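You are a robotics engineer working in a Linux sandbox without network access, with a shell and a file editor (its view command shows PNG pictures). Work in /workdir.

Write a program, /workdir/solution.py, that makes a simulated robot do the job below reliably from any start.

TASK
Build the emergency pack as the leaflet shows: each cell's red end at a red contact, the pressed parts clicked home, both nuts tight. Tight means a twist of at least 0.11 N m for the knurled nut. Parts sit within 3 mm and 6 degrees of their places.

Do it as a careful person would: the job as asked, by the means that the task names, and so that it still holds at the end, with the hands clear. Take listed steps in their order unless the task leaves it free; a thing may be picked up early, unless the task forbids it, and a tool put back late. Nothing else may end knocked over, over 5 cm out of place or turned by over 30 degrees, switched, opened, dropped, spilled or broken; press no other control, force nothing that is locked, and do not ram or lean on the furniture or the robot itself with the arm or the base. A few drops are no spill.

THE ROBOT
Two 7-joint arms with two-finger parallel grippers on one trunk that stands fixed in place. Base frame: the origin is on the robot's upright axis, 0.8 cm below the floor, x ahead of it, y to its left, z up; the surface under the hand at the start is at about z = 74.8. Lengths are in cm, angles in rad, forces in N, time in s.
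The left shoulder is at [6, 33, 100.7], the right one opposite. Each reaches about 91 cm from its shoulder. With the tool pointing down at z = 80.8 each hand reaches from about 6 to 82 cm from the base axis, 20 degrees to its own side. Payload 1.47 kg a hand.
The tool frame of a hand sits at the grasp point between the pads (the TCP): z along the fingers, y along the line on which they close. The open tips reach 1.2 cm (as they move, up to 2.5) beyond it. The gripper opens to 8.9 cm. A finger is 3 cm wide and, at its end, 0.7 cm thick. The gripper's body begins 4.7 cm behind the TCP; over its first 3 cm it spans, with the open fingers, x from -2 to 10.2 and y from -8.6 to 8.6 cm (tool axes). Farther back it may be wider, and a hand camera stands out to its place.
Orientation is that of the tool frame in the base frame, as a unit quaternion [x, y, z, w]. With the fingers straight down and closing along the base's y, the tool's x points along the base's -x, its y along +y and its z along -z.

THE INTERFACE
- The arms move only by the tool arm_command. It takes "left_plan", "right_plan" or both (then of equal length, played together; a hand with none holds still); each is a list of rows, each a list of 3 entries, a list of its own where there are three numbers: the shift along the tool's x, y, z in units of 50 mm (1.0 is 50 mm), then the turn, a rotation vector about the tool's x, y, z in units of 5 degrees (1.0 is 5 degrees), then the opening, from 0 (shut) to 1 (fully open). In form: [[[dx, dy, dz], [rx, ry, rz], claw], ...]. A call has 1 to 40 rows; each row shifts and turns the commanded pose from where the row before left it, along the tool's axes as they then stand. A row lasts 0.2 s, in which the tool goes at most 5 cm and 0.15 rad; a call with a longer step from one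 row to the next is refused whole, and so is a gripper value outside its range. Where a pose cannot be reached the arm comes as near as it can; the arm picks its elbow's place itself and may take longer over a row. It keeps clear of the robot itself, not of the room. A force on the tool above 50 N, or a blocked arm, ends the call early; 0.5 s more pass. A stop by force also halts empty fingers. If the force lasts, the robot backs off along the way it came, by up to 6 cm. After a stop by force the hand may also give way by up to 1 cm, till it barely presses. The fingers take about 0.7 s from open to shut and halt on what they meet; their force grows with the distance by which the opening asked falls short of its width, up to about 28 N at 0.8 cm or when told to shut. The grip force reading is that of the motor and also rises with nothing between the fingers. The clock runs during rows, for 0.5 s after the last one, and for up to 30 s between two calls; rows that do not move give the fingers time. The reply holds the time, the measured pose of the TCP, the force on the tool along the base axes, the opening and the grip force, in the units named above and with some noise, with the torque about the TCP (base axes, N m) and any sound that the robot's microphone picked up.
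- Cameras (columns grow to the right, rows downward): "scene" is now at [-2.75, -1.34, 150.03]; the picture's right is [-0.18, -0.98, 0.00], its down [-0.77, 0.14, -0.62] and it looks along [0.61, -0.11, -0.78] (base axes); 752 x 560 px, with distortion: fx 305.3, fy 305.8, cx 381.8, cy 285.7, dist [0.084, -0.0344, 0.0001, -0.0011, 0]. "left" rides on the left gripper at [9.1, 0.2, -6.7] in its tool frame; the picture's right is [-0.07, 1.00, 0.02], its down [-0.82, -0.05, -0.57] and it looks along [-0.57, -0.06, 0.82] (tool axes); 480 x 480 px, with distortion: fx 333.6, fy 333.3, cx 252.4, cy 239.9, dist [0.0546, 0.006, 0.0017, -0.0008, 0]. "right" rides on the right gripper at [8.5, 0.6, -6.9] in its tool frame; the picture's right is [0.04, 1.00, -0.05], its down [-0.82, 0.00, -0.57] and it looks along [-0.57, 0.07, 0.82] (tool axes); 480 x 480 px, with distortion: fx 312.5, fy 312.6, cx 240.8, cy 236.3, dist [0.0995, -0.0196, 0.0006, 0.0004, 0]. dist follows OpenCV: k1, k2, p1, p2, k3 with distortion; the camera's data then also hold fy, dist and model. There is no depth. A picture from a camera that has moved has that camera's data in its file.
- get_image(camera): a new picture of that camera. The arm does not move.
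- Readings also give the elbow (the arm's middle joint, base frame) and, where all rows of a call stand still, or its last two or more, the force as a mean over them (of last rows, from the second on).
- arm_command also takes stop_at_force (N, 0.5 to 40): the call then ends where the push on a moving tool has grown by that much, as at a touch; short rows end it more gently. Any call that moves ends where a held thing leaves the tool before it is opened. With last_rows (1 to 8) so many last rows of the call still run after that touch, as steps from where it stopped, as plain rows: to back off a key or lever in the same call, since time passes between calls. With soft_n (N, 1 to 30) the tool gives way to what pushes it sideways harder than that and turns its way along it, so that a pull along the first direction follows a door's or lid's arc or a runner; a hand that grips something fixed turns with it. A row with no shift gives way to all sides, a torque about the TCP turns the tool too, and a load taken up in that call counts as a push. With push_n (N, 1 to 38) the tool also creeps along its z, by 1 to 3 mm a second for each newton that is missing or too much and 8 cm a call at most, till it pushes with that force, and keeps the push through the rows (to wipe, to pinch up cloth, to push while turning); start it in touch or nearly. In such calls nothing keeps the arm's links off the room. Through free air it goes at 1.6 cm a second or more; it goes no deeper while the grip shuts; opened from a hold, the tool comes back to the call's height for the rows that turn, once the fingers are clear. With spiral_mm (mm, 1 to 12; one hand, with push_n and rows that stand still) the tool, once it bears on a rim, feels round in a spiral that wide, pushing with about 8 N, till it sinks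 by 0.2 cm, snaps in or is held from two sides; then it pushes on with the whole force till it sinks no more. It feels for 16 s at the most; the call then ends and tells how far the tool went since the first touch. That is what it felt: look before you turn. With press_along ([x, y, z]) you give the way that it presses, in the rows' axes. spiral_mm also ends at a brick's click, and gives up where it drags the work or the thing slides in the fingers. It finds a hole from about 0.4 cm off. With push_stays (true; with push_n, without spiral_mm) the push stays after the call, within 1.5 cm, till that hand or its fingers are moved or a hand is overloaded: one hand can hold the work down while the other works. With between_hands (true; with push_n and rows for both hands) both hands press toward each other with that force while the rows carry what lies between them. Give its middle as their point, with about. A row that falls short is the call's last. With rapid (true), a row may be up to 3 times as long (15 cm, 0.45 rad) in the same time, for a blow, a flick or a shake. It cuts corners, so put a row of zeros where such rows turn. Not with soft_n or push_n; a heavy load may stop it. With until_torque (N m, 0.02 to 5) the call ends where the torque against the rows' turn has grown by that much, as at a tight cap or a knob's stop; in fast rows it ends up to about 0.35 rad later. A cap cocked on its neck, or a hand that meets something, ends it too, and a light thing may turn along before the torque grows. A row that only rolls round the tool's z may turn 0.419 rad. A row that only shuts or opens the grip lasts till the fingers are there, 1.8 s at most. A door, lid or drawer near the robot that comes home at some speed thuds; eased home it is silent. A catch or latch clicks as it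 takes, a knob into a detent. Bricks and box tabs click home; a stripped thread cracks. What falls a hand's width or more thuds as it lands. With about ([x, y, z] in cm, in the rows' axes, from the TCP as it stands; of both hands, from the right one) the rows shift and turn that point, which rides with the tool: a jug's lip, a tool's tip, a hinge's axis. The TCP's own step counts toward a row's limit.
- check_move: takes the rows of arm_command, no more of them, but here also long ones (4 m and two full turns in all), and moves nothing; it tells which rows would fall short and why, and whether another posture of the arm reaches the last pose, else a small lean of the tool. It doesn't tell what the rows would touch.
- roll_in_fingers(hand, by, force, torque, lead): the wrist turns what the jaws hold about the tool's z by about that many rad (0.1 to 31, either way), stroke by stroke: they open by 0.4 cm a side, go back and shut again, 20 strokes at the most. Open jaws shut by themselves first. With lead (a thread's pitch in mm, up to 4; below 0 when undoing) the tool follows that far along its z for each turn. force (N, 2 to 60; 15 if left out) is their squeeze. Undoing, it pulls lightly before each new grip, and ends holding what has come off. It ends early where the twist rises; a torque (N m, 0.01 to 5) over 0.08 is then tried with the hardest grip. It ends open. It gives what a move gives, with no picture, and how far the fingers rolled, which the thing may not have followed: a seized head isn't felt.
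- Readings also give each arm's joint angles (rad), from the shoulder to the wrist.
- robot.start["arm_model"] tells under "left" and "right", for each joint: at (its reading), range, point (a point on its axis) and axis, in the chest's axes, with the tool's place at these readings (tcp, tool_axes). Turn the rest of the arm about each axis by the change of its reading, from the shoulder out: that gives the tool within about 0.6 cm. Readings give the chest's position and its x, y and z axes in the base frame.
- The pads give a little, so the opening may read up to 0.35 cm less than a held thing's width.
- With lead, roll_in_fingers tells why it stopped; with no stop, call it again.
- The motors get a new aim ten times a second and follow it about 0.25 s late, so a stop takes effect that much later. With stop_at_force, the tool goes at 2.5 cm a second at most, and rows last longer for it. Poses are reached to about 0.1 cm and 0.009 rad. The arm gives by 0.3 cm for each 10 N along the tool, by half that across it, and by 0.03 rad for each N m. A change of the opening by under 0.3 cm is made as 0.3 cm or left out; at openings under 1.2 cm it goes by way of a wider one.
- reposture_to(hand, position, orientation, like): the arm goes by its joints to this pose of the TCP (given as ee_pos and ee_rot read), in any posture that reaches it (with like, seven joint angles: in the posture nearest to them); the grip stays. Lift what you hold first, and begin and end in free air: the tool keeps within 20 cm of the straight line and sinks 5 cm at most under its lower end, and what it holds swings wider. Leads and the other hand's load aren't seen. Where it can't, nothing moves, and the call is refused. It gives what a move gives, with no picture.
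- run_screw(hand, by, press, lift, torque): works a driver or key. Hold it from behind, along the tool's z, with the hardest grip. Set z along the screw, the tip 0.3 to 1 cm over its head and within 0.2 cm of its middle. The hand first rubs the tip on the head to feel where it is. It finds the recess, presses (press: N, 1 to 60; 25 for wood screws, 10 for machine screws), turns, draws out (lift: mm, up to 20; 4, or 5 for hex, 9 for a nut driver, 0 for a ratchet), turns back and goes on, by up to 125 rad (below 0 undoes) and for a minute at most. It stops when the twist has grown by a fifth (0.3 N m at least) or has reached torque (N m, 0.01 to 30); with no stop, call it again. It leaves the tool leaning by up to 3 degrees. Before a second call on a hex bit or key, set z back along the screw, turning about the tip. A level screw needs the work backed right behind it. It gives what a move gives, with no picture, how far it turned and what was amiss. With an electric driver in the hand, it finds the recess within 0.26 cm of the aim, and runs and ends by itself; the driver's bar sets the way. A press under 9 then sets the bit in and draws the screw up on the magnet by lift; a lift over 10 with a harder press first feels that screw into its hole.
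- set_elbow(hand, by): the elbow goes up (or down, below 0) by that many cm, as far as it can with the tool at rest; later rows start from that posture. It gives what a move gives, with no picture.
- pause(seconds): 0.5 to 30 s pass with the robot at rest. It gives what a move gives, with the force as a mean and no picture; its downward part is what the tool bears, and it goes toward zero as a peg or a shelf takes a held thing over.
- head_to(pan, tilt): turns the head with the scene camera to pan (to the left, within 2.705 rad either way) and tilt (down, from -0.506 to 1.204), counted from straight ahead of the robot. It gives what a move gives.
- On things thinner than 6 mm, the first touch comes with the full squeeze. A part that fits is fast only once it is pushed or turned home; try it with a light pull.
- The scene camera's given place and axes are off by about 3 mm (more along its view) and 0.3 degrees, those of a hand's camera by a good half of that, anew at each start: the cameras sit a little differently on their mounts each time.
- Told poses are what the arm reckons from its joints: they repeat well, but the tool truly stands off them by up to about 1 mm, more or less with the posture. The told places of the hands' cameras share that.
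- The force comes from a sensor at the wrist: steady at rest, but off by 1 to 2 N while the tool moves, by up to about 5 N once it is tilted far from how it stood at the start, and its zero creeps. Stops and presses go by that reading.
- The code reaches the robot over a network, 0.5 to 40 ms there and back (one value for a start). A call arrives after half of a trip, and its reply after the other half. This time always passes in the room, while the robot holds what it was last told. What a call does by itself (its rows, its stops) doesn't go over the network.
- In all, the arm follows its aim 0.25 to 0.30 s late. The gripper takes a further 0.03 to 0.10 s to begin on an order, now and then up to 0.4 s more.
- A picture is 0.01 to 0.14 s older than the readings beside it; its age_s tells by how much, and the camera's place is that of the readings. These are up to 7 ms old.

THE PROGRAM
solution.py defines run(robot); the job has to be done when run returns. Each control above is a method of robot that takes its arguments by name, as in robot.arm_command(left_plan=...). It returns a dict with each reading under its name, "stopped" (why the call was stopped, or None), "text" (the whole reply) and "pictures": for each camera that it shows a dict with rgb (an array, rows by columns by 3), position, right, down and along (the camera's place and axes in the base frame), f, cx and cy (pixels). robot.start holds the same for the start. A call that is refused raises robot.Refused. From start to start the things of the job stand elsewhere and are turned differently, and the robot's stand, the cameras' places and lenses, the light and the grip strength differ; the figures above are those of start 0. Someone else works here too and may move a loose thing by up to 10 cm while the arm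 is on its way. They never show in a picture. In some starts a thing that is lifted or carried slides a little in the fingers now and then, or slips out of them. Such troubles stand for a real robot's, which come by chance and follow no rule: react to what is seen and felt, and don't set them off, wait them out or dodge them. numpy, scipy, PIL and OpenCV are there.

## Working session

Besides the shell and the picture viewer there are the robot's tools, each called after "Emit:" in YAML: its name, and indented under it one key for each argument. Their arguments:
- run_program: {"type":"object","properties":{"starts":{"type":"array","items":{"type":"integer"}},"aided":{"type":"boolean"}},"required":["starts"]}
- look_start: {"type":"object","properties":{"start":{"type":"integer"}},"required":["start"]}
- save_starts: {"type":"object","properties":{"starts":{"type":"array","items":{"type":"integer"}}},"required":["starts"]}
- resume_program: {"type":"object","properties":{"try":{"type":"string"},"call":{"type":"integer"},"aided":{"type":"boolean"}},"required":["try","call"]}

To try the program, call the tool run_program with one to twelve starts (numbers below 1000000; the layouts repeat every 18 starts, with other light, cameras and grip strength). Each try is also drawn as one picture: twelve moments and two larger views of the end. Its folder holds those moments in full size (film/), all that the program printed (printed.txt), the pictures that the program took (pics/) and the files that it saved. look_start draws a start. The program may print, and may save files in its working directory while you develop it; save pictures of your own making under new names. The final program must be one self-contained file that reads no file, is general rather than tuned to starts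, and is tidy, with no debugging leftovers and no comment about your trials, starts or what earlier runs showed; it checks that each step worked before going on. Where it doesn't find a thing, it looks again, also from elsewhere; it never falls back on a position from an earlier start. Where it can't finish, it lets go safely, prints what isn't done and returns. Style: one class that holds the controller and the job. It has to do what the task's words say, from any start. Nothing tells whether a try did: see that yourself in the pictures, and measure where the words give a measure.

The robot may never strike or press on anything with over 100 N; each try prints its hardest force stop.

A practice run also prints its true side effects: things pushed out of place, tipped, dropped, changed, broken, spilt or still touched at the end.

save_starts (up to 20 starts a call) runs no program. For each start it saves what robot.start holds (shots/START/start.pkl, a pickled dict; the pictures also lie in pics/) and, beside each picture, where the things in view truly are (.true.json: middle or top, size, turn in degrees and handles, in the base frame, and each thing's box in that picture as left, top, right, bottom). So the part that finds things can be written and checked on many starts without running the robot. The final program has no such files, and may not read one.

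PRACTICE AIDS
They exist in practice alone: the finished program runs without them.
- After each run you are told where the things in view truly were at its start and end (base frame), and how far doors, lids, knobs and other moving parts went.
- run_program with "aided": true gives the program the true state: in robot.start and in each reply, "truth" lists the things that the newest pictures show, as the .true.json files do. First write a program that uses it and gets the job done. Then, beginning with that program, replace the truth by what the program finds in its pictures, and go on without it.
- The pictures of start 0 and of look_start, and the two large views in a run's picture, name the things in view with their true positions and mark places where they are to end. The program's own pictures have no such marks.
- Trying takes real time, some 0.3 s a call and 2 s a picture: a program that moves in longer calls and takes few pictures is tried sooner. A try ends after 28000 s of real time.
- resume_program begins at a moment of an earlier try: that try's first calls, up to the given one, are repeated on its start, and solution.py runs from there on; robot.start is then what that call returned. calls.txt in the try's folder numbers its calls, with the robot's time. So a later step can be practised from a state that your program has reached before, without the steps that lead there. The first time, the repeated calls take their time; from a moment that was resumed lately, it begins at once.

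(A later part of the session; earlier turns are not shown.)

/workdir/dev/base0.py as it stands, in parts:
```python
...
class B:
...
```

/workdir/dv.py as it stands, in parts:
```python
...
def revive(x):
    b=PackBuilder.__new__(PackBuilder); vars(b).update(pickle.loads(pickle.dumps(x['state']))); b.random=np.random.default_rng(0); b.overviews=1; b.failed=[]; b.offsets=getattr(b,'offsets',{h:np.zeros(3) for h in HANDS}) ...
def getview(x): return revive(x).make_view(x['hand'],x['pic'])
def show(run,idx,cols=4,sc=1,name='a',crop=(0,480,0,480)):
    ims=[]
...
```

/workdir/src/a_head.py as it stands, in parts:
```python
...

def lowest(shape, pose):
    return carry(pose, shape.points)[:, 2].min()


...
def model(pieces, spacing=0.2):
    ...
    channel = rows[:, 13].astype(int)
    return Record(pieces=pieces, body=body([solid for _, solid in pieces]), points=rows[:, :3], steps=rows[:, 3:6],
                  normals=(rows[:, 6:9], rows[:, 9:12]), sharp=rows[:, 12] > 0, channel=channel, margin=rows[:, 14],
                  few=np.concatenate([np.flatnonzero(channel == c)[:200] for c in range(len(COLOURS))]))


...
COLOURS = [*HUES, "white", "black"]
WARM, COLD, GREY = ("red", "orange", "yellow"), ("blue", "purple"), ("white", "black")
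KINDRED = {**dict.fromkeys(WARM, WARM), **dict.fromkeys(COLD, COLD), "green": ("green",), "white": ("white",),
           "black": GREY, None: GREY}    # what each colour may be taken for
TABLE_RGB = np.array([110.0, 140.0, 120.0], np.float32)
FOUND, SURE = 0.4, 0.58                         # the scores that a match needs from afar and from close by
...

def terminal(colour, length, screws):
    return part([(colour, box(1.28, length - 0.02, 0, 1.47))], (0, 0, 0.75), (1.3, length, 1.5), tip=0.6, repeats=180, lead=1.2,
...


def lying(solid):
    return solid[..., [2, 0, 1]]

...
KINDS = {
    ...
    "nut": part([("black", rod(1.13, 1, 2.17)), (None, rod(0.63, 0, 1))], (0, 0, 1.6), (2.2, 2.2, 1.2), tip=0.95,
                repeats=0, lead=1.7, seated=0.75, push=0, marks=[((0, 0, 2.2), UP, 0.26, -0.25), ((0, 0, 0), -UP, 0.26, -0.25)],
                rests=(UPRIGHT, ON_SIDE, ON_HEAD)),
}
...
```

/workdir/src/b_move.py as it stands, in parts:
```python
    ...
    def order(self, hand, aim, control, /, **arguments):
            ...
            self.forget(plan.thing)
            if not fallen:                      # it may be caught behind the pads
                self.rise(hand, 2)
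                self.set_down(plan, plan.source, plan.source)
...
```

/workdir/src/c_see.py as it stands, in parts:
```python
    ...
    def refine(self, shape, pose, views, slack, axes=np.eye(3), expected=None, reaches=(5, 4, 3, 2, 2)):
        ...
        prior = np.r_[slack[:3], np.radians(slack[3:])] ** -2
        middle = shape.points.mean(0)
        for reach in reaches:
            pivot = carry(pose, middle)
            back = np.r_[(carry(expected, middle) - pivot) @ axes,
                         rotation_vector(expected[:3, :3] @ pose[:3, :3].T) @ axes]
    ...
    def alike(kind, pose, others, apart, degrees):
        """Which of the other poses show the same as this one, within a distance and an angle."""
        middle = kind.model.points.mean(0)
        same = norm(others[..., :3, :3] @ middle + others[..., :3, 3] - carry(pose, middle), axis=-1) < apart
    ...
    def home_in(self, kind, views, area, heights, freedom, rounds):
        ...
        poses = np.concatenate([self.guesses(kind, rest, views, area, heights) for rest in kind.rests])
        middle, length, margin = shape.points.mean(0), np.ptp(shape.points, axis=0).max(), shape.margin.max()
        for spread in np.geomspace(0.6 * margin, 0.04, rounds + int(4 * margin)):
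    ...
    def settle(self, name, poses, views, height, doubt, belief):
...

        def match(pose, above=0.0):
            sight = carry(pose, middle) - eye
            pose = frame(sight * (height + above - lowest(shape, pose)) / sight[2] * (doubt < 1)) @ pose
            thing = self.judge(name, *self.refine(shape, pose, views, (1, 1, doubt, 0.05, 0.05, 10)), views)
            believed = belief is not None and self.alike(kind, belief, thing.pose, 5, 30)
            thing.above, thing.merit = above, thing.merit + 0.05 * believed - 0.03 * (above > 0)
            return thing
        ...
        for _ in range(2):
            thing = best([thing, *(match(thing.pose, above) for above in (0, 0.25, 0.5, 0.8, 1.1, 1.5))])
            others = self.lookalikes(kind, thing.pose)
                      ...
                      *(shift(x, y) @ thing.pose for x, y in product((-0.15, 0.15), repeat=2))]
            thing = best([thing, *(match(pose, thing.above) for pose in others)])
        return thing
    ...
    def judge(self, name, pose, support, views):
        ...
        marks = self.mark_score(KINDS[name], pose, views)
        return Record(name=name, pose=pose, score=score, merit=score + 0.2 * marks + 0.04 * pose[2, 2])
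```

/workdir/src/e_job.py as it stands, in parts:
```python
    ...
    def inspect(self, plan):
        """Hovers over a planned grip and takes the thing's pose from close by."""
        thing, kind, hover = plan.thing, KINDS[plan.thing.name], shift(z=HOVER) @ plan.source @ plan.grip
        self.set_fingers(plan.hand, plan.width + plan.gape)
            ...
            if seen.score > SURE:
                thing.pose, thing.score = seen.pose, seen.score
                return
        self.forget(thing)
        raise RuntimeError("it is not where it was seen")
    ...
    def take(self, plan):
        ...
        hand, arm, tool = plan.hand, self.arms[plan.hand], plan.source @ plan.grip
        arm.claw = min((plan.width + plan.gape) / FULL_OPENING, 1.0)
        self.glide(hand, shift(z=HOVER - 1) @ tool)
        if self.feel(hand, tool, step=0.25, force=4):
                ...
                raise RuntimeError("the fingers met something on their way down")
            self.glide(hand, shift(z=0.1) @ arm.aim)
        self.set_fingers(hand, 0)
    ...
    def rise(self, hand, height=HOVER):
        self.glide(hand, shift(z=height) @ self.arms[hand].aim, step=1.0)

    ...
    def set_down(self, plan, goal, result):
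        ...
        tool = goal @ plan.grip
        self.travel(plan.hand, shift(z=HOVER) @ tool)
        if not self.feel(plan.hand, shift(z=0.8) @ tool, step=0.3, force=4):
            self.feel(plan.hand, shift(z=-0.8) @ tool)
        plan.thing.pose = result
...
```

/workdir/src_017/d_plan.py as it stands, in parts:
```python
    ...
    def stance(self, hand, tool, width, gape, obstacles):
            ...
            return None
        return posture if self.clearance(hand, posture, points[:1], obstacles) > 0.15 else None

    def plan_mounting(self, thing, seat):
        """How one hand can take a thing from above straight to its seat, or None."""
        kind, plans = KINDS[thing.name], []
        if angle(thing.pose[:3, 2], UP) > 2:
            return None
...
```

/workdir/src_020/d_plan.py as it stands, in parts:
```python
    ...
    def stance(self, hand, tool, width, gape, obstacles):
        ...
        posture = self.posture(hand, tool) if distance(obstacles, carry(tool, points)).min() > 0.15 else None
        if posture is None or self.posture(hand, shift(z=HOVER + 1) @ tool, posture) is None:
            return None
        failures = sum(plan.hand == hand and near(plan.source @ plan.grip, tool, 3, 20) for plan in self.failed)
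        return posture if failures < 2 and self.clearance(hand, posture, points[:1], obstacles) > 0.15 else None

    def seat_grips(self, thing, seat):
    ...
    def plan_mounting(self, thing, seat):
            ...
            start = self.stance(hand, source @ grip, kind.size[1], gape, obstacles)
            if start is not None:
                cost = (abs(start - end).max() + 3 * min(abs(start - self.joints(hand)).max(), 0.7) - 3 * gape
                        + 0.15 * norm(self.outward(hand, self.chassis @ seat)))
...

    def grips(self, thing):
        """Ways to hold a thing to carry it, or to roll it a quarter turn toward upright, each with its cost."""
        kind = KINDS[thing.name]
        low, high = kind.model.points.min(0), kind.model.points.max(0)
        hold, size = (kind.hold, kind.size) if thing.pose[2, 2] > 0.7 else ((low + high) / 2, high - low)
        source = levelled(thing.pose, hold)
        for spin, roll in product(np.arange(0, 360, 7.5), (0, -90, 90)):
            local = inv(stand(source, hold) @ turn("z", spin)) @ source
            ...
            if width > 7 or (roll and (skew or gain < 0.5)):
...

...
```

View /workdir/runs/022_start15/pics/613_left.png

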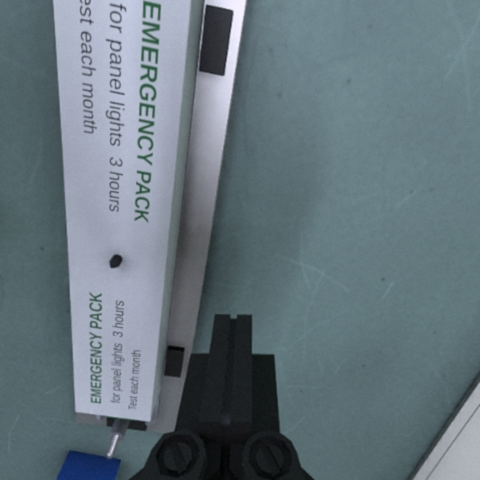

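```bash
cd /workdir && cp -r src src_021 && cat > /tmp/e1.py <<'E'
import sys; sys.path.insert(0,'/workdir')
from ed import *
# 1 low release
sub('b_move.py','''            if not fallen:                      # it may be caught behind the pads
''','''            if not fallen or KINDS[plan.thing.name].model.length < 3:    # it may be caught behind the pads
''')
sub('a_head.py','''    return Record(pieces=pieces, body=body([solid for _, solid in pieces]), points=rows[:, :3], steps=rows[:, 3:6],
                  normals=(rows[:, 6:9], rows[:, 9:12]), sharp=rows[:, 12] > 0, channel=channel, margin=rows[:, 14],
''','''    return Record(pieces=pieces, body=body([solid for _, solid in pieces]), points=rows[:, :3], steps=rows[:, 3:6],
                  normals=(rows[:, 6:9], rows[:, 9:12]), sharp=rows[:, 12] > 0, channel=channel, margin=rows[:, 14],
                  middle=rows[:, :3].mean(0), length=np.ptp(rows[:, :3], axis=0).max(),
''')
sub('c_see.py','''        middle = shape.points.mean(0)
        for reach in reaches:
            pivot = carry(pose, middle)
            back = np.r_[(carry(expected, middle) - pivot) @ axes,''','''        for reach in reaches:
            pivot = carry(pose, shape.middle)
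            back = np.r_[(carry(expected, shape.middle) - pivot) @ axes,''')
sub('c_see.py','middle = kind.model.points.mean(0)','middle = kind.model.middle')
sub('c_see.py','middle, length, margin = shape.points.mean(0), np.ptp(shape.points, axis=0).max(), shape.margin.max()','middle, length, margin = shape.middle, shape.length, shape.margin.max()')
sub('c_see.py','''        middle = shape.points.mean(0)
        eye =''','''        eye =''')
sub('c_see.py','sight = carry(pose, middle) - eye','sight = carry(pose, shape.middle) - eye')
# 2 blacklist
sub('d_plan.py','''        failures = sum(plan.hand == hand and near(plan.source @ plan.grip, tool, 3, 20) for plan in self.failed)
        return posture if failures < 2 and self.clearance(hand, posture, points[:1], obstacles) > 0.15 else None
''','''        return posture if self.clearance(hand, posture, points[:1], obstacles) > 0.15 else None

    def failed_twice(self, hand, tool):
        """Whether taking a thing with the hand about there has come to nothing twice in this step."""
        return sum(plan.hand == hand and near(plan.source @ plan.grip, tool, 3, 20) for plan in self.failed) > 1
''')
sub('d_plan.py','''            if start is not None:
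                cost''','''            if start is not None and not self.failed_twice(hand, source @ grip):
                cost''')
sub('d_plan.py','''            if (plan.hand, plan.way) in beyond_reach or self.posture(plan.hand, tool) is None:
                beyond_reach.add((plan.hand, plan.way))
''','''            way = plan.hand, plan.way
            if way in ruled_out or self.failed_twice(plan.hand, tool) or self.posture(plan.hand, tool) is None:
                ruled_out.add(way)
''')
sub('d_plan.py','plans, beyond_reach =','plans, ruled_out =')
# 3 leaning parts
sub('a_head.py','''def lowest(shape, pose):''','''def above(tool, height):
    """The pose of a tool that has gone up by that much in the plane of its pads."""
    way = UP - tool[:3, 1] * tool[2, 1]
    return frame(way * height / way[2]) @ tool


def lowest(shape, pose):''')
sub('c_see.py','''        def match(pose, above=0.0):''','''        def match(pose, raised=0.0):''')
sub('c_see.py','(height + above - lowest','(height + raised - lowest')
sub('c_see.py','thing.above, thing.merit = above, thing.merit + 0.05 * believed - 0.03 * (above > 0)','thing.raised, thing.merit = raised, thing.merit + 0.05 * believed - 0.03 * (raised > 0)')
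sub('c_see.py','match(thing.pose, above) for above in','match(thing.pose, raised) for raised in')
sub('c_see.py','match(pose, thing.above)','match(pose, thing.raised)')
sub('d_plan.py','shift(z=HOVER + 1) @ tool','above(tool, HOVER + 1)')
between('d_plan.py','    def grips(self','    def free_spots','''    def grips(self, thing):
        """Ways to hold a thing to carry it, or to roll it a quarter turn toward upright, each with its cost.

        A thing that leans is taken with the hand leaning like it, or else as if it lay level.
        """
        kind = KINDS[thing.name]
        low, high = kind.model.points.min(0), kind.model.points.max(0)
        hold, size = (kind.hold, kind.size) if thing.pose[2, 2] > 0.7 else ((low + high) / 2, high - low)
        level = levelled(thing.pose, hold)
        sources = [level] if near(level, thing.pose, 1, 3, hold) else [thing.pose, level]
        for spin, roll in product(np.arange(0, 360, 7.5), (0, -90, 90)):
            local = inv(stand(level, hold) @ turn("z", spin)) @ level
            skew = 0 if kind.repeats == 0 and abs(level[2, 2]) > 0.5 else abs((spin + 45) % 90 - 45)
            (length, width, _), gain = abs(local[:3, :3]) @ size, (turn("y", roll) @ local)[2, 2] - local[2, 2]
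            if width > 7 or (roll and (skew or gain < 0.5)):
                continue
            heights = {tilt: -lowest(kind.model, turn("y", tilt) @ local) for tilt in (0, TIPPING * roll)}
            slides = (0, -0.17, 0.17, -0.33, 0.33) if length > 6.4 else (0,)
            for lean, floor in product(LEANS, (0.12, 0.4, 0.8, 1.1)):
                across, depth, firmness = self.pad_place({lean + tilt: heights[tilt] for tilt in heights}, floor)
                if abs(lean + TIPPING * roll) > max(LEANS) + 1 or firmness < -0.1:
                    continue
                grip = inv(local) @ turn("y", lean) @ DOWN @ shift(-across, 0, depth - tip_depth(width))
                cost = abs(lean) / 100 + np.sqrt(skew) / 6 + floor / 10 - firmness - 2 * gain
                for (rank, source), slide, gape in product(enumerate(sources), slides, GAPES):
                    yield Record(thing=thing, source=source, local=local, grip=shift(slide * kind.size[0]) @ grip,
                                 width=width, gape=gape, roll=roll, seat=None, way=(spin, lean, slide, rank),
                                 cost=cost + 0.3 * rank + abs(slide) - 0.4 * gape)

''')
sub('e_job.py','shift(z=HOVER) @ plan.source @ plan.grip','above(plan.source @ plan.grip, HOVER)',0)
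sub('e_job.py','self.glide(hand, shift(z=HOVER - 1) @ tool)','self.glide(hand, above(tool, HOVER - 1))')
sub('e_job.py','self.glide(hand, shift(z=0.1) @ arm.aim)','self.rise(hand, 0.1)')
sub('e_job.py','self.glide(hand, shift(z=height) @ self.arms[hand].aim, step=1.0)','self.glide(hand, above(self.arms[hand].aim, height), step=1.0)')
sub('e_job.py','''        self.travel(plan.hand, shift(z=HOVER) @ tool)
        if not self.feel(plan.hand, shift(z=0.8) @ tool, step=0.3, force=4):
            self.feel(plan.hand, shift(z=-0.8) @ tool)''','''        self.travel(plan.hand, above(tool, HOVER))
        if not self.feel(plan.hand, above(tool, 0.8), step=0.3, force=4):
            self.feel(plan.hand, above(tool, -0.8))''')
# 4 flip-flop
sub('e_job.py','''                thing.pose, thing.score = seen.pose, seen.score
                return
''','''                moved = norm(carry(seen.pose - thing.pose, kind.model.middle)) > 0.7
                if moved or thing.close_looks < 2 or seen.merit > thing.merit:
                    thing.pose, thing.score, thing.merit = seen.pose, seen.score, seen.merit
                thing.close_looks += 1
                return
''')
sub('e_job.py','''takes the thing's pose from close by."""''','''takes the thing's pose from close by; of many looks, the best one counts."""''')
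sub('e_job.py','''        arm.claw = min((plan.width + plan.gape) / FULL_OPENING, 1.0)
''','''        arm.claw, plan.thing.close_looks = min((plan.width + plan.gape) / FULL_OPENING, 1.0), 0
''')
sub('c_see.py','merit=score + 0.2 * marks + 0.04 * pose[2, 2])','merit=score + 0.2 * marks + 0.04 * pose[2, 2], close_looks=0)')
# 5 terminal marks
between('a_head.py','def terminal(','def lying','''def terminal(colour, length, poles):
    screws, sockets = [((0, y, 1.5), UP, 0.29, 0.25) for y in poles], [((0, y, 0), -UP, 0.17, -0.3) for y in poles]
    windows = [((0.65 * side, y, 0.95), (side, 0, 0), 0.23, -0.4) for y in poles for side in (-1, 1)]
    return part([(colour, box(1.28, length - 0.02, 0, 1.47))], (0, 0, 0.75), (1.3, length, 1.5), tip=0.6, lead=1.2,
                repeats=180, marks=screws + sockets + windows, rests=(UPRIGHT, ON_SIDE, ON_END, ON_HEAD))


''')
# 6
sub('a_head.py','''((0, 0, 0), -UP, 0.26, -0.25)],
                rests=(UPRIGHT, ON_SIDE, ON_HEAD)),''','''((0, 0, 0), -UP, 0.26, -0.25)],
                rests=(UPRIGHT, ON_SIDE, turn("y", 68), ON_HEAD)),''')
between('a_head.py','WARM, COLD, GREY =','TABLE_RGB','''KINDRED = {"red": ("red", "orange"), "orange": ("red", "orange", "yellow"), "yellow": ("orange", "yellow"),
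           "green": ("green",), "blue": ("blue", "purple"), "purple": ("blue", "purple"), "white": ("white",),
           "black": ("white", "black"), None: ("white", "black")}    # what each colour may be taken for
''')
E
python3 /tmp/e1.py && ./mk.sh harness && python3 - <<'E'
import re
s=open('/workdir/dv.py').read()
s=s.replace("b.offsets=getattr(b,'offsets',{h:np.zeros(3) for h in HANDS}); return b","b.offsets=getattr(b,'offsets',{h:np.zeros(3) for h in HANDS})\n    for t in b.loose: t.close_looks=0\n    return b")
open('/workdir/dv.py','w').write(s)
E
export OMP_NUM_THREADS=1; (timeout 570 python3 t4.py 021_start0 021_start2 021_start4 021_start6 021_start8 021_start9 > /tmp/t4a.txt 2>&1 &  timeout 570 python3 t4.py 021_start10 021_start11 021_start13 021_start14 021_start15 021_start16 > /tmp/t4b.txt 2>&1; wait); cut -c1-330 /tmp/t4a.txt /tmp/t4b.txt
```

```text
1407 solution.py
021_start0 21 board (54.59,-1.46,75.26 yaw -91.0 tilt 17) sc 0.87 lead 0.17 [ 0.17  0.04 -0.06] (-91.0, 17) 1.6s
021_start0 29 fuse (64.92,-24.76,75.24 yaw -166.5 tilt 90) sc 0.95 lead 0.05 [ 0.11 -0.03 -0.04] (14.0, 90) 0.5s
021_start0 51 cell (55.51,-6.18,75.41 yaw -160.0 tilt 15) sc 0.78 lead 0.05 [0.25 0.15 0.3 ] (-160.0, 125) 0.7s
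021_start0 53 cell (45.86,2.35,74.75 yaw -150.1 tilt 0) sc 0.81 lead 0.30 [0.13 0.09 0.25] (-150.0, 122) 0.4s
021_start0 59 cell (64.02,28.43,75.25 yaw 6.6 tilt 0) sc 0.88 lead 0.48 [-0.06  0.02  0.35] (6.0, 144) 0.4s
021_start0 61 cell (46.07,2.35,74.75 yaw -29.9 tilt 0) sc 0.82 lead 0.35 [-0.09  0.09  0.35] (-30.0, 144) 0.4s
021_start0 71 cell (78.30,-23.02,74.75 yaw -95.3 tilt 0) sc 0.84 lead 0.40 [0.21 0.26 0.35] (-96.0, 40) 0.3s
021_start0 73 cell (42.86,1.83,74.75 yaw -22.5 tilt 0) sc 0.84 lead 0.40 [-0.11  0.06  0.25] (-23.0, 60) 0.4s
021_start0 boa.84+.4 boa.88+.5 fus.95+.2 fus.88+.4 fus.94+.5 cel.68+.3 mai.96+.3 lam.96+.4 hoo.98+.6
021_start2 39 fuse (67.61,7.24,75.21 yaw 92.1 tilt 48) sc 0.72 lead -0.06 [-0.03 -0.06  0.26] (93.0, 0) 1.1s
021_start2 43 fuse (67.63,7.27,75.19 yaw 92.2 tilt 48) sc 0.74 lead -0.07 [-0.02 -0.04  0.24] (93.0, 0) 1.1s
021_start2 59 cell (68.68,33.17,74.27 yaw 67.7 tilt 0) sc 0.82 lead 0.39 [-0.05 -0.2   0.07] (68.0, 0) 0.4s
021_start2 boa.91+.5 fus.98+.3 fus.94+.4 fus.94+.5 fus.93+.5 fus.59+.1 fus.92+.4 fus.87+.4 fus.95+.5 cel.84+.5 cel.82+.4
021_start4 21 board (65.20,6.25,74.19 yaw -95.3 tilt 21) sc 0.85 lead 0.36 [-0.25 -0.16  0.04] (-95.0, 22) 2.1s
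021_start4 40 fuse (39.26,-2.06,73.59 yaw 15.6 tilt 0) sc 0.91 lead 0.49 [-0.04 -0.16  0.09] (-164.0, 0) 0.5s
021_start4 60 cell (73.99,46.56,73.60 yaw 171.9 tilt 0) sc 0.71 lead 0.27 [ 0.06 -0.06  0.4 ] (172.0, 133) 0.5s
021_start4 74 mains terminal (44.65,-4.97,73.60 yaw 59.7 tilt 0) sc 0.95 lead 0.26 [-0.05 -0.17  0.1 ] (60.0, 0) 0.6s
021_start4 121 cover (69.57,18.19,76.00 yaw 179.1 tilt 180) sc 0.94 lead 0.05 [ 0.07 -0.11  0.11] (179.0, 180) 1.1s
021_start4 129 cover (68.73,15.43,75.86 yaw -135.6 tilt 90) sc 0.78 lead -0.04 [-0.14 -0.02  0.09] (-136.0, 90) 2.0s
021_start4 131 cover (70.60,13.66,75.87 yaw -135.5 tilt 90) sc 0.94 lead 0.00 [ 0.07 -0.09  0.1 ] (-136.0, 90) 1.0s
021_start4 133 cover (68.75,15.38,75.86 yaw -135.7 tilt 90) sc 0.80 lead 0.02 [-0.12 -0.07  0.09] (-136.0, 90) 2.1s
021_start4 135 cover (47.75,-5.08,75.99 yaw -29.9 tilt 180) sc 0.89 lead 0.07 [-0.05 -0.08  0.11] (-30.0, 180) 0.9s
021_start4 165 cover (59.89,-17.88,75.24 yaw -64.5 tilt 26) sc 0.89 lead 0.08 [ 0.05 -0.1   0.16] (-65.0, 27) 2.6s
021_start4 167 cover (59.92,-17.90,75.28 yaw -62.7 tilt 27) sc 0.99 lead 0.16 [ 0.09 -0.13  0.16] (-63.0, 27) 2.7s
021_start4 169 cover (59.88,-17.91,75.31 yaw -62.1 tilt 27) sc 0.97 lead 0.32 [-0.03 -0.04  0.19] (-62.0, 27) 2.7s
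021_start4 171 cover (59.90,-17.92,75.32 yaw -61.9 tilt 27) sc 0.97 lead 0.31 [-0.02 -0.05  0.21] (-62.0, 27) 2.7s
021_start4 boa.88+.5 boa.91+.5 fus.85+.4 fus.93+.5 fus.83+.5 fus.87+.5 cel.68+.2 mai.73+.2 lam.94+.4 lam.97+.4 hoo.99+.5 hoo.98+.4 hoo.98+.6 but.98+.3 cov.92+.4 cov.97+.1 cov.98+.2 cov.90+.4 cov.98+.4 cov.98+.3 cov.97+.3 cov.89+.4 cov.94+.3 cov.97+.3 cov.95+.3 cov.87+.1
021_start6 25 cell (75.40,50.60,74.87 yaw 43.1 tilt 0) sc 0.81 lead 0.40 [-0.06 -0.15  0.07] (43.0, 0) 0.4s
021_start6 34 cell (75.65,50.35,74.87 yaw 42.3 tilt 0) sc 0.81 lead 0.43 [-0.1  -0.1   0.37] (42.0, 29) 0.4s
021_start6 40 cell (67.43,30.97,74.87 yaw -56.7 tilt 0) sc 0.82 lead 0.41 [-0.11  0.04  0.27] (-57.0, 71) 0.4s
021_start6 50 cell (64.32,-0.86,76.87 yaw -97.1 tilt 26) sc 0.59 lead 0.04 [-0.03 -0.08 -0.  ] (-97.0, 76) 1.0s
021_start6 68 cell (64.21,-0.76,76.91 yaw -97.0 tilt 16) sc 0.91 lead 0.01 [-0.01  0.09  0.42] (-97.0, 76) 0.7s
021_start6 70 cell (47.00,6.65,74.87 yaw -151.1 tilt 0) sc 0.81 lead 0.34 [0.06 0.09 0.17] (-151.0, 80) 0.4s
021_start6 88 mains terminal (43.60,5.93,75.52 yaw 60.2 tilt 90) sc 0.87 lead 0.38 [-0.04 -0.03  0.08] (-120.0, 90) 0.7s
021_start6 100 mains terminal (57.50,19.78,76.01 yaw 119.6 tilt 90) sc 0.75 lead 0.00 [0.04 0.02 0.57] (3.0, 95) 1.4s
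021_start6 102 mains terminal (57.51,19.62,75.88 yaw 118.5 tilt 99) sc 0.76 lead 0.10 [ 0.07 -0.14 -0.06] (3.0, 95) 1.4s
021_start6 104 mains terminal (57.44,19.68,75.91 yaw 118.0 tilt 93) sc 0.95 lead 0.20 [-0.01 -0.07  0.15] (3.0, 95) 1.3s
021_start6 106 mains terminal (57.41,19.79,76.10 yaw 118.1 tilt 96) sc 0.89 lead 0.32 [-0.04  0.04  0.29] (3.0, 95) 1.2s
021_start6 108 mains terminal (57.52,19.47,75.51 yaw 112.5 tilt 90) sc 0.65 lead -0.03 [ 0.14 -0.25  0.07] (3.0, 95) 1.4s
021_start6 110 mains terminal (57.27,19.66,75.51 yaw 117.6 tilt 90) sc 0.72 lead -0.01 [-0.17 -0.09  0.07] (3.0, 95) 1.3s
021_start6 112 mains terminal (57.48,19.70,75.95 yaw 117.9 tilt 95) sc 0.95 lead 0.23 [ 0.04 -0.06  0.15] (3.0, 95) 1.4s
021_start6 114 mains terminal (57.54,19.81,75.76 yaw 120.1 tilt 90) sc 0.76 lead -0.01 [0.07 0.05 0.32] (3.0, 95) 1.4s
021_start6 116 mains terminal (44.26,5.89,75.51 yaw 90.3 tilt 90) sc 0.82 lead 0.28 [-0.04  0.02  0.07] (-90.0, 90) 0.7s
021_start6 118 mains terminal (44.29,5.87,75.51 yaw 90.6 tilt 90) sc 0.86 lead 0.37 [-0.02  0.01  0.07] (-90.0, 90) 0.7s
021_start6 150 hood (55.25,2.62,75.75 yaw 97.2 tilt 13) sc 0.90 lead 0.19 [ 0.43 -0.02  1.03] (-83.0, 162) 1.0s
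021_start6 158 hood (54.71,-1.04,76.08 yaw 97.2 tilt 11) sc 0.79 lead 0.01 [ 0.49 -3.59  1.38] (-83.0, 162) 1.0s
021_start6 168 hood (55.52,3.49,75.80 yaw 97.3 tilt 13) sc 0.88 lead 0.10 [0.27 0.85 1.05] (-83.0, 162) 0.9s
021_start6 170 hood (54.84,1.46,75.26 yaw 97.1 tilt 21) sc 0.84 lead 0.06 [ 0.28 -1.11 -0.02] (-83.0, 162) 0.9s
021_start6 172 hood (55.22,3.04,75.69 yaw -82.6 tilt 0) sc 0.74 lead 0.06 [0.12 0.44 1.48] (-83.0, 162) 0.9s
021_start6 174 hood (55.71,-1.34,75.97 yaw 97.2 tilt 0) sc 0.79 lead -0.03 [ 0.71 -3.94  1.77] (-83.0, 162) 0.8s
021_start6 176 hood (55.58,-1.06,75.98 yaw 97.0 tilt 0) sc 0.79 lead 0.04 [ 0.68 -3.66  1.77] (-83.0, 162) 0.9s
021_start6 178 hood (55.26,1.37,75.99 yaw 96.9 tilt 0) sc 0.68 lead 0.09 [ 0.36 -1.22  1.77] (-83.0, 162) 1.0s
021_start6 184 hood (55.76,-2.53,75.98 yaw 96.9 tilt 0) sc 0.74 lead -0.06 [ 0.86 -5.13  1.78] (-83.0, 162) 0.9s
021_start6 186 hood (55.94,0.45,76.27 yaw 96.9 tilt 13) sc 0.66 lead 0.07 [ 0.72 -2.17  1.41] (-83.0, 162) 0.9s
021_start6 190 hood (55.72,-2.58,75.98 yaw -83.1 tilt 0) sc 0.74 lead -0.05 [ 0.82 -5.18  1.78] (-83.0, 162) 0.9s
021_start6 192 hood (55.16,2.70,75.68 yaw -83.1 tilt 0) sc 0.84 lead 0.23 [0.26 0.1  1.47] (-83.0, 162) 0.6s
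021_start6 194 hood (54.48,2.29,75.33 yaw 96.9 tilt 21) sc 0.94 lead 0.14 [ 0.11 -0.24  0.26] (-83.0, 162) 0.8s
021_start6 198 hood (55.21,2.13,75.67 yaw -83.2 tilt 0) sc 0.84 lead 0.74 [ 0.31 -0.47  1.46] (-83.0, 162) 0.5s
021_start6 202 hood (55.17,2.55,75.71 yaw -83.1 tilt 0) sc 0.87 lead 0.77 [ 0.27 -0.06  1.47] (-83.0, 162) 0.5s
021_start6 206 hood (55.21,2.49,75.68 yaw -83.0 tilt 0) sc 0.83 lead 0.72 [ 0.31 -0.12  1.46] (-83.0, 162) 0.5s
021_start6 208 hood (54.50,2.56,75.54 yaw 96.8 tilt 18) sc 0.94 lead 0.32 [0.05 0.02 0.64] (-83.0, 162) 1.0s
021_start6 212 hood (55.26,2.62,75.67 yaw -83.4 tilt 0) sc 0.83 lead 0.74 [0.26 0.02 1.47] (-83.0, 162) 0.5s
021_start6 216 hood (55.26,2.64,75.69 yaw -83.3 tilt 0) sc 0.85 lead 0.74 [0.26 0.04 1.46] (-83.0, 162) 0.6s
021_start6 218 hood (55.22,2.94,75.67 yaw -83.4 tilt 0) sc 0.76 lead 0.19 [0.22 0.34 1.47] (-83.0, 162) 1.0s
021_start6 220 hood (55.40,2.57,75.67 yaw -83.6 tilt 0) sc 0.81 lead 0.71 [ 0.3  -0.03  1.47] (-84.0, 162) 0.5s
021_start6 boa.89+.5 fus.93+.4 fus.94+.5 52cel:LOST.51 60cel:LOST.58 mai.84+.4 mai.97+.4 mai.91+.2 mai.86+.4 mai.89+.4 lam.98+.4 hoo.93+.6 hoo.96+.4
021_start8 26 fuse (70.26,37.23,73.99 yaw 85.5 tilt 90) sc 0.94 lead 0.04 [-0.08 -0.04  0.01] (86.0, 90) 0.5s
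021_start8 39 fuse (42.92,1.85,73.99 yaw -90.7 tilt 90) sc 0.93 lead 0.42 [0.01 0.01 0.01] (89.0, 90) 0.5s
021_start8 115 button (62.16,-10.48,77.65 yaw -2.3 tilt 2) sc 0.94 lead 0.00 [-0.02 -0.07  0.02] (6.0, 180) 0.8s
021_start8 117 button (48.83,-2.92,74.29 yaw 122.6 tilt 90) sc 0.89 lead 0.12 [ 0.02 -0.03  0.31] (30.0, 90) 0.6s
021_start8 168 nut (58.24,22.64,75.68 yaw 94.8 tilt 180) sc 0.72 lead 0.19 None None 0.9s
021_start8 170 nut (45.86,-0.23,74.64 yaw -121.0 tilt 90) sc 0.77 lead 0.18 [-0.21 -0.09  0.51] (-31.0, 90) 1.0s
021_start8 boa.91+.5 boa.90+.5 fus.94+.4 fus.94+.5 fus.94+.5 cel.87+.4 cel.76+.2 cel.78+.3 hoo.99+.3 cel.84+.4 cel.78+.2 mai.97+.3 lam.96+.5 lam.97+.5 hoo.96+.5 but.98+.3 but.96+.3 but.94+.3 cov.92+.4 cov.85+.4 cov.95+.4 cov.96+.4 nut.87+.5 nut.91+.5 nut.80+.3 nut.90+.5 nut.83+.5
021_start9 21 board (64.37,15.95,76.35 yaw -101.2 tilt 24) sc 0.86 lead 0.47 [-0.13 -0.41 -0.03] (-101.0, 24) 2.6s
021_start9 23 board (64.54,16.02,76.29 yaw -98.0 tilt 23) sc 0.87 lead 0.33 [-0.06 -0.35 -0.06] (-98.0, 23) 2.5s
021_start9 25 board (64.65,16.19,76.19 yaw -95.2 tilt 23) sc 0.77 lead 0.29 [-0.15 -0.38 -0.13] (-95.0, 22) 2.6s
021_start9 27 board (64.81,16.19,76.33 yaw -93.1 tilt 23) sc 0.73 lead 0.26 [-0.09 -0.38  0.01] (-93.0, 22) 2.6s
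021_start9 29 board (64.99,16.35,76.17 yaw -92.1 tilt 22) sc 0.86 lead 0.29 [-0.11 -0.32 -0.1 ] (-92.0, 22) 2.5s
021_start9 boa.85+.5 boa.91+.5 boa.91+.5 boa.93+.5 boa.92+.5 boa.92+.5 boa.93+.5 boa.90+.5 boa.93+.5 boa.92+.5 boa.92+.5 boa.91+.5 boa.93+.5 boa.92+.5 boa.93+.5 boa.91+.5 boa.90+.5 boa.91+.5 boa.92+.5 boa.92+.5 boa.86+.5 boa.83+.4 boa.85+.5 boa.85+.5 boa.85+.5 boa.85+.5 boa.85+.5 boa.87+.5 boa.85+.5 boa.86+.5 boa.85+.5 boa.86+.4
021_start10 43 fuse (74.22,-29.14,74.11 yaw -52.2 tilt 90) sc 0.98 lead 0.05 [-0.03 -0.02  0.02] (-52.0, 90) 0.5s
021_start10 boa.90+.5 boa.90+.5 boa.89+.5 boa.83+.2 boa.89+.3 fus.99+.2 fus.88+.4 fus.95+.5 cel.65+.2 cel.72+.2 cel.67+.2
021_start11 21 board (65.60,12.47,76.27 yaw -56.5 tilt 16) sc 0.83 lead 0.34 [-0.18  0.07 -0.01] (-57.0, 16) 2.3s
021_start11 23 board (66.13,12.76,76.37 yaw -55.6 tilt 10) sc 0.84 lead 0.32 [-0.16  0.15  0.09] (-56.0, 10) 2.1s
021_start11 31 fuse (70.42,-19.14,75.11 yaw 51.3 tilt 90) sc 0.99 lead 0.01 [-0.13 -0.07  0.03] (-129.0, 90) 0.5s
021_start11 33 fuse (47.69,-0.78,76.10 yaw 149.9 tilt 180) sc 0.99 lead 0.24 None None 0.5s
021_start11 35 fuse (47.63,-0.80,76.10 yaw 150.1 tilt 180) sc 0.98 lead 0.34 None None 0.6s
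021_start11 49 hood (72.39,9.07,74.63 yaw 96.9 tilt 0) sc 0.86 lead 0.24 [ 0.09 -0.43  0.03] (-83.0, 0) 0.5s
021_start11 51 fuse (68.53,11.57,76.23 yaw -156.2 tilt 58) sc 0.90 lead 0.03 [-0.01  0.15  0.17] (-158.0, 111) 1.1s
021_start11 53 fuse (68.12,12.75,76.65 yaw 22.5 tilt 110) sc 0.91 lead 0.02 [0.08 0.12 0.01] (-158.0, 111) 1.0s
021_start11 55 fuse (38.09,2.23,75.62 yaw 0.2 tilt 90) sc 0.85 lead 0.38 [ 0.09 -0.01  0.03] (180.0, 90) 0.5s
021_start11 73 cell (67.55,33.91,74.63 yaw 176.5 tilt 0) sc 0.75 lead 0.23 [0.12 0.11 0.33] (176.0, 36) 0.6s
021_start11 75 cell (38.19,-1.61,74.63 yaw 90.5 tilt 0) sc 0.66 lead 0.19 [ 0.1  -0.19  0.33] (90.0, 36) 0.7s
021_start11 97 cell (51.23,3.17,74.63 yaw -89.7 tilt 0) sc 0.81 lead 0.30 [0.13 0.15 0.23] (-90.0, 67) 0.4s
021_start11 99 cell (38.00,-1.31,74.63 yaw -90.3 tilt 0) sc 0.76 lead 0.30 [0.   0.06 0.33] (-90.0, 64) 0.5s
021_start11 119 mains terminal (58.26,18.61,75.27 yaw 158.9 tilt 90) sc 0.95 lead 0.35 [-0.02 -0.02  0.03] (-21.0, 90) 0.6s
021_start11 121 mains terminal (37.57,2.00,74.88 yaw 120.4 tilt 0) sc 0.97 lead 0.32 [-0.03  0.2   0.28] (-60.0, 0) 0.6s
021_start11 179 nut (73.89,-19.91,75.76 yaw 154.6 tilt 90) sc 0.65 lead 0.12 [-0.09  0.17  0.33] (65.0, 90) 0.9s
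021_start11 181 nut (73.87,-19.96,75.76 yaw 154.4 tilt 90) sc 0.78 lead 0.20 [-0.12  0.12  0.33] (65.0, 90) 0.8s
021_start11 boa.88+.5 boa.90+.5 fus.91+.4 fus.93+.5 fus.96+.5 cel.65+.2 81cel:LOST.63 89cel:LOST.58 mai.86+.3 mai.90+.2 mai.93+.3 lam.97+.5 lam.98+.4 hoo.95+.4 but.95+.3 cov.97+.4 cov.95+.4 cov.99+.4 nut.87+.5 nut.85+.4 nut.85+.6 nut.88+.5
021_start13 21 board (61.17,2.63,76.68 yaw -99.6 tilt 19) sc 0.82 lead 0.46 [-0.2   0.03 -0.06] (-100.0, 18) 2.6s
021_start13 23 board (61.65,2.51,76.56 yaw -99.5 tilt 16) sc 0.83 lead 0.42 [-0.23  0.01 -0.11] (-100.0, 16) 2.7s
021_start13 43 fuse (66.48,2.34,76.68 yaw 82.5 tilt 180) sc 0.89 lead 0.03 [-0.12 -0.06  0.51] (82.0, 158) 0.6s
021_start13 45 fuse (66.09,2.40,76.90 yaw 81.3 tilt 123) sc 0.87 lead -0.00 [ 0.1  -0.09  0.57] (82.0, 158) 1.1s
021_start13 57 fuse (39.85,-15.20,75.70 yaw 120.1 tilt 90) sc 0.88 lead 0.40 [-0.02  0.07  0.01] (-60.0, 90) 0.5s
021_start13 65 cell (75.78,32.53,74.96 yaw -83.5 tilt 0) sc 0.83 lead 0.31 [-0.02  0.1  -0.24] (-84.0, 0) 0.4s
021_start13 69 cell (75.78,32.56,74.96 yaw -83.5 tilt 0) sc 0.82 lead 0.31 [-0.03  0.13 -0.24] (-84.0, 0) 0.4s
021_start13 91 cell (63.28,29.44,74.71 yaw 108.2 tilt 0) sc 0.82 lead 0.44 [ 0.   -0.13  0.21] (108.0, 16) 0.4s
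021_start13 97 cell (82.28,13.66,74.71 yaw -42.8 tilt 0) sc 0.63 lead 0.12 [ 0.92 -0.89  0.21] (-43.0, 72) 0.6s
021_start13 99 cell (34.85,11.09,74.71 yaw -120.1 tilt 0) sc 0.74 lead 0.23 [-0.01  0.06  0.21] (-120.0, 72) 0.6s
021_start13 109 cell (60.23,-9.55,77.51 yaw 85.7 tilt 22) sc 0.59 lead 0.07 [0.04 1.33 0.71] (-94.0, 72) 1.5s
021_start13 111 cell (52.03,-1.74,74.71 yaw -60.3 tilt 0) sc 0.73 lead 0.18 [-0.1   0.12  0.21] (-60.0, 72) 0.7s
021_start13 boa.91+.5 boa.81+.2 fus.92+.4 fus.93+.5 hoo.96+.7 fus.94+.2 hoo.96+.7 fus.92+.2 fus.98+.3 fus.92+.5 cel.86+.4 cel.87+.5 cel.82+.3 83cel:LOST.41 mai.89+.3 mai.97+.3 lam.98+.4 lam.92+.4 hoo.94+.5 but.98+.3 cov.91+.4 cov.95+.4 cov.97+.4 cov.92+.4 nut.90+.5 nut.82+.5
021_start14 91 fuse (59.10,19.24,78.32 yaw 99.6 tilt 56) sc 0.70 lead 0.06 [ 0.5   0.24 -0.2 ] (98.0, 90) 1.3s
021_start14 93 fuse (58.60,19.12,77.86 yaw 98.8 tilt 31) sc 0.84 lead 0.04 [-0.23  0.09 -0.35] (98.0, 90) 1.1s
021_start14 101 fuse (58.54,19.16,78.93 yaw 97.7 tilt 103) sc 0.85 lead 0.29 [ 0.05  0.16 -0.07] (98.0, 90) 1.0s
021_start14 boa.92+.5 21boa:LOST.46 boa.63+.2 boa.92+.5 fus.88+.4 fus.76+.3 fus.91+.2
021_start15 28 fuse (43.95,-1.49,74.19 yaw 153.0 tilt 90) sc 0.93 lead 0.39 [-0.01 -0.06  0.  ] (-21.0, 90) 0.5s
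021_start15 36 cell (67.96,40.35,73.71 yaw 108.3 tilt 0) sc 0.67 lead 0.09 [0.09 0.28 0.01] (108.0, 5) 0.6s
021_start15 42 cell (67.63,29.59,73.71 yaw -131.9 tilt 0) sc 0.78 lead 0.41 [0.18 0.05 0.  ] (-132.0, 0) 0.8s
021_start15 50 mains terminal (74.43,1.88,73.95 yaw 41.5 tilt 0) sc 0.95 lead 0.23 [ 0.13 -0.02  0.25] (-139.0, 0) 0.7s
021_start15 77 lamp terminal (32.53,-11.24,74.34 yaw 58.8 tilt 90) sc 0.98 lead 0.40 [ 0.01 -0.01  0.  ] (-120.0, 90) 0.6s
021_start15 85 hood (68.23,16.62,73.74 yaw 100.9 tilt 0) sc 0.87 lead 0.97 [ 0.03 -0.18  0.01] (101.0, 0) 0.6s
021_start15 100 button (54.47,33.26,74.49 yaw -34.4 tilt 90) sc 0.97 lead 0.21 [0.05 0.13 0.31] (-124.0, 90) 0.6s
021_start15 126 cover (45.31,-2.71,75.88 yaw 120.1 tilt 90) sc 0.98 lead 0.14 [ 0.01 -0.08 -0.  ] (-60.0, 90) 1.0s
021_start15 144 nut (67.35,-7.88,74.36 yaw -19.0 tilt 68) sc 0.73 lead 0.24 [ 0.12 -0.26  0.9 ] (-94.0, 68) 0.9s
021_start15 182 nut (57.96,2.00,76.47 yaw 0.8 tilt 109) sc 0.59 lead 0.05 [  2.27 -24.37  -2.5 ] (-122.0, 0) 1.5s
021_start15 204 nut (77.68,21.93,74.36 yaw 60.6 tilt 68) sc 0.76 lead 0.34 [0.3  0.16 0.51] (151.0, 68) 0.8s
021_start15 206 nut (77.89,22.28,74.84 yaw 60.7 tilt 90) sc 0.66 lead 0.14 [0.24 0.14 0.01] (151.0, 90) 0.7s
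021_start15 208 nut (43.20,-0.67,74.83 yaw 0.3 tilt 90) sc 0.73 lead 0.27 [-0.02 -0.07  0.  ] (90.0, 90) 1.2s
021_start15 boa.87+.5 fus.91+.4 fus.91+.5 fus.85+.5 mai.87+.3 mai.86+.3 mai.85+.3 lam.95+.4 lam.97+.4 but.99+.3 but.93+.3 cov.96+.4 cov.97+.4 cov.98+.2 cov.99+.4 nut.87+.5 nut.83+.4 158nut:LOST.49 166nut:LOST.49 174nut:LOST.47 196nut:LOST.50 nut.86+.6
021_start16 11 board (73.31,18.20,73.70 yaw -107.2 tilt 0) sc 0.84 lead 0.46 [ 0.01 -0.    0.2 ] (-107.0, 0) 0.8s
021_start16 25 board (40.88,4.29,73.70 yaw -120.2 tilt 0) sc 0.86 lead 0.46 [-0.02  0.09  0.2 ] (-120.0, 0) 0.9s
021_start16 31 fuse (64.76,-14.54,74.20 yaw 6.6 tilt 90) sc 0.65 lead 0.29 [-0.01  0.15  0.21] (6.0, 90) 1.2s
021_start16 33 fuse (41.08,4.83,73.71 yaw 119.9 tilt 0) sc 0.81 lead 0.47 [-0.02  0.03  0.21] (120.0, 0) 0.5s
021_start16 39 cell (67.05,53.81,73.71 yaw -6.2 tilt 0) sc 0.75 lead 0.30 [-0.02  0.01  0.21] (-6.0, 0) 0.8s
021_start16 49 cell (60.02,9.73,74.81 yaw -38.5 tilt 0) sc 0.61 lead 0.00 [-0.24 -0.42  0.51] (-50.0, 51) 0.8s
021_start16 51 cell (60.34,10.22,75.21 yaw -56.3 tilt 0) sc 0.72 lead 0.07 [0.1  0.08 0.91] (-50.0, 51) 0.7s
021_start16 53 cell (59.92,10.44,75.55 yaw -50.5 tilt 15) sc 0.66 lead 0.18 [-0.12  0.17  0.47] (-50.0, 51) 2.2s
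021_start16 61 cell (60.32,10.20,75.21 yaw -56.0 tilt 0) sc 0.73 lead -0.03 [0.08 0.06 0.91] (-50.0, 51) 0.7s
021_start16 63 cell (59.80,10.30,75.55 yaw -50.9 tilt 22) sc 0.62 lead 0.17 [-0.11  0.15  0.47] (-50.0, 51) 1.1s
021_start16 65 cell (38.77,-1.74,73.71 yaw -89.5 tilt 0) sc 0.76 lead 0.28 [-0.03  0.14  0.51] (-90.0, 54) 0.6s
021_start16 71 cell (52.73,52.05,73.71 yaw 96.4 tilt 0) sc 0.78 lead -0.01 [ 0.04 -0.02  0.21] (96.0, 0) 0.6s
021_start16 77 mains terminal (75.73,-22.45,73.96 yaw 44.2 tilt 0) sc 0.99 lead 0.32 [0.03 0.05 0.46] (44.0, 0) 0.7s
021_start16 79 mains terminal (41.17,4.55,73.71 yaw 90.0 tilt 0) sc 0.91 lead 0.21 [-0.03  0.05  0.21] (90.0, 0) 0.6s
021_start16 85 lamp terminal (76.63,-1.20,73.71 yaw 59.9 tilt 0) sc 0.94 lead 0.49 [0.23 0.2  0.21] (60.0, 0) 0.7s
021_start16 87 lamp terminal (41.31,4.50,73.71 yaw 120.2 tilt 0) sc 0.97 lead 0.42 [0.01 0.1  0.21] (120.0, 0) 0.6s
021_start16 97 lamp terminal (47.28,-12.56,74.35 yaw -111.3 tilt 90) sc 0.72 lead 0.05 [0.01 0.06 0.21] (69.0, 90) 1.1s
021_start16 99 lamp terminal (47.27,-12.50,74.35 yaw -111.2 tilt 90) sc 0.99 lead 0.26 [0.01 0.11 0.21] (69.0, 90) 0.6s
021_start16 101 lamp terminal (47.26,-12.55,74.35 yaw -110.5 tilt 90) sc 0.76 lead 0.06 [-0.    0.06  0.21] (69.0, 90) 1.1s
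021_start16 103 lamp terminal (47.25,-12.51,74.35 yaw -111.2 tilt 90) sc 0.96 lead 0.25 [-0.02  0.1   0.21] (69.0, 90) 0.6s
021_start16 105 lamp terminal (47.29,-12.54,74.35 yaw -110.8 tilt 90) sc 0.76 lead 0.08 [0.03 0.07 0.21] (69.0, 90) 1.1s
021_start16 107 lamp terminal (47.26,-12.53,74.35 yaw -111.0 tilt 90) sc 0.97 lead 0.28 [-0.01  0.09  0.21] (69.0, 90) 0.6s
021_start16 109 lamp terminal (47.28,-12.54,74.35 yaw -111.4 tilt 90) sc 0.75 lead 0.03 [0.01 0.07 0.21] (69.0, 90) 1.1s
021_start16 111 lamp terminal (47.25,-12.51,74.35 yaw -111.4 tilt 90) sc 0.98 lead 0.28 [-0.01  0.11  0.21] (69.0, 90) 0.6s
021_start16 113 lamp terminal (47.26,-12.55,74.35 yaw -110.7 tilt 90) sc 0.77 lead 0.00 [0.   0.06 0.21] (69.0, 90) 1.1s
021_start16 115 lamp terminal (47.25,-12.51,74.35 yaw -111.1 tilt 90) sc 0.97 lead 0.26 [-0.01  0.11  0.21] (69.0, 90) 0.6s
021_start16 117 lamp terminal (47.27,-12.56,74.35 yaw -111.1 tilt 90) sc 0.76 lead 0.06 [0.01 0.06 0.21] (69.0, 90) 1.1s
021_start16 119 lamp terminal (47.25,-12.51,74.35 yaw -111.2 tilt 90) sc 0.98 lead 0.29 [-0.01  0.11  0.21] (69.0, 90) 0.6s
021_start16 121 lamp terminal (47.29,-12.54,74.35 yaw -110.8 tilt 90) sc 0.76 lead 0.05 [0.03 0.08 0.21] (69.0, 90) 1.1s
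021_start16 123 lamp terminal (47.25,-12.51,74.35 yaw -111.1 tilt 90) sc 0.98 lead 0.28 [-0.02  0.11  0.21] (69.0, 90) 0.6s
021_start16 125 lamp terminal (47.27,-12.54,74.35 yaw -110.6 tilt 90) sc 0.74 lead 0.03 [0.01 0.07 0.21] (69.0, 90) 1.1s
021_start16 127 lamp terminal (47.25,-12.51,74.35 yaw -111.0 tilt 90) sc 0.97 lead 0.25 [-0.01  0.11  0.21] (69.0, 90) 0.6s
021_start16 129 lamp terminal (47.27,-12.52,74.35 yaw -110.9 tilt 90) sc 0.74 lead 0.03 [0.01 0.09 0.21] (69.0, 90) 1.1s
021_start16 131 lamp terminal (47.26,-12.51,74.35 yaw -111.5 tilt 90) sc 0.93 lead 0.24 [-0.01  0.1   0.21] (69.0, 90) 0.6s
021_start16 133 lamp terminal (47.29,-12.54,74.35 yaw -110.8 tilt 90) sc 0.77 lead 0.05 [0.03 0.07 0.21] (69.0, 90) 1.1s
021_start16 135 lamp terminal (47.25,-12.52,74.35 yaw -111.0 tilt 90) sc 0.94 lead 0.23 [-0.01  0.09  0.21] (69.0, 90) 0.6s
021_start16 137 lamp terminal (47.28,-12.50,74.35 yaw -111.2 tilt 90) sc 0.95 lead 0.28 [0.01 0.12 0.21] (69.0, 90) 0.6s
021_start16 139 lamp terminal (41.20,5.11,74.35 yaw -90.2 tilt 90) sc 0.88 lead 0.43 [-0.   -0.03  0.21] (90.0, 90) 0.6s
021_start16 141 lamp terminal (41.50,4.71,73.71 yaw -149.3 tilt 0) sc 0.97 lead 0.44 [0.   0.11 0.21] (-150.0, 0) 0.6s
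021_start16 147 hood (38.43,33.02,73.69 yaw -145.9 tilt 0) sc 0.92 lead 0.90 [0.03 0.02 0.18] (-146.0, 0) 0.5s
021_start16 153 button (68.95,27.90,73.71 yaw 5.8 tilt 0) sc 0.97 lead 0.31 [-0.05  0.1   0.21] (167.0, 0) 0.5s
021_start16 163 button (58.74,11.74,78.51 yaw 5.7 tilt 88) sc 0.90 lead 0.01 [0.02 0.   0.34] (104.0, 87) 0.7s
021_start16 165 button (58.75,11.74,78.48 yaw 5.9 tilt 88) sc 0.97 lead 0.09 [ 0.03 -0.    0.31] (104.0, 87) 0.8s
021_start16 167 button (41.04,4.26,73.71 yaw 8.1 tilt 0) sc 0.96 lead 0.31 [ 0.04 -0.04  0.21] (-138.0, 0) 0.5s
021_start16 173 cover (46.01,-17.35,73.71 yaw 48.9 tilt 0) sc 0.93 lead 0.40 [ 0.01 -0.05  0.2 ] (49.0, 0) 1.0s
021_start16 179 cover (67.83,-19.97,73.73 yaw -90.0 tilt 0) sc 0.93 lead 0.37 [0.03 0.13 0.22] (-90.0, 0) 1.0s
021_start16 189 cover (59.71,-6.23,75.52 yaw -92.7 tilt 23) sc 0.96 lead 0.32 [0.01 0.15 0.33] (-93.0, 23) 2.7s
021_start16 191 cover (59.75,-6.25,75.49 yaw -93.4 tilt 23) sc 0.97 lead 0.32 [0.04 0.14 0.3 ] (-93.0, 23) 2.6s
021_start16 193 cover (59.77,-6.17,75.73 yaw -91.6 tilt 29) sc 0.89 lead 0.33 [0.09 0.09 0.36] (-92.0, 24) 2.9s
021_start16 195 cover (43.28,8.64,73.73 yaw -59.0 tilt 0) sc 0.95 lead 0.37 [0.08 0.14 0.22] (-59.0, 0) 0.9s
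021_start16 201 nut (77.00,6.05,73.71 yaw 24.0 tilt 0) sc 0.78 lead 0.31 [-0.1  -0.05  0.21] (-79.0, 0) 1.0s
021_start16 203 nut (41.21,4.57,73.71 yaw 28.5 tilt 0) sc 0.84 lead 0.46 [ 0.01 -0.03  0.21] (-73.0, 0) 0.6s
021_start16 209 nut (47.27,-0.51,73.71 yaw -5.2 tilt 0) sc 0.89 lead 0.47 [-0.03  0.09  0.21] (-77.0, 0) 0.7s
021_start16 boa.89+.4 boa.89+.4
```

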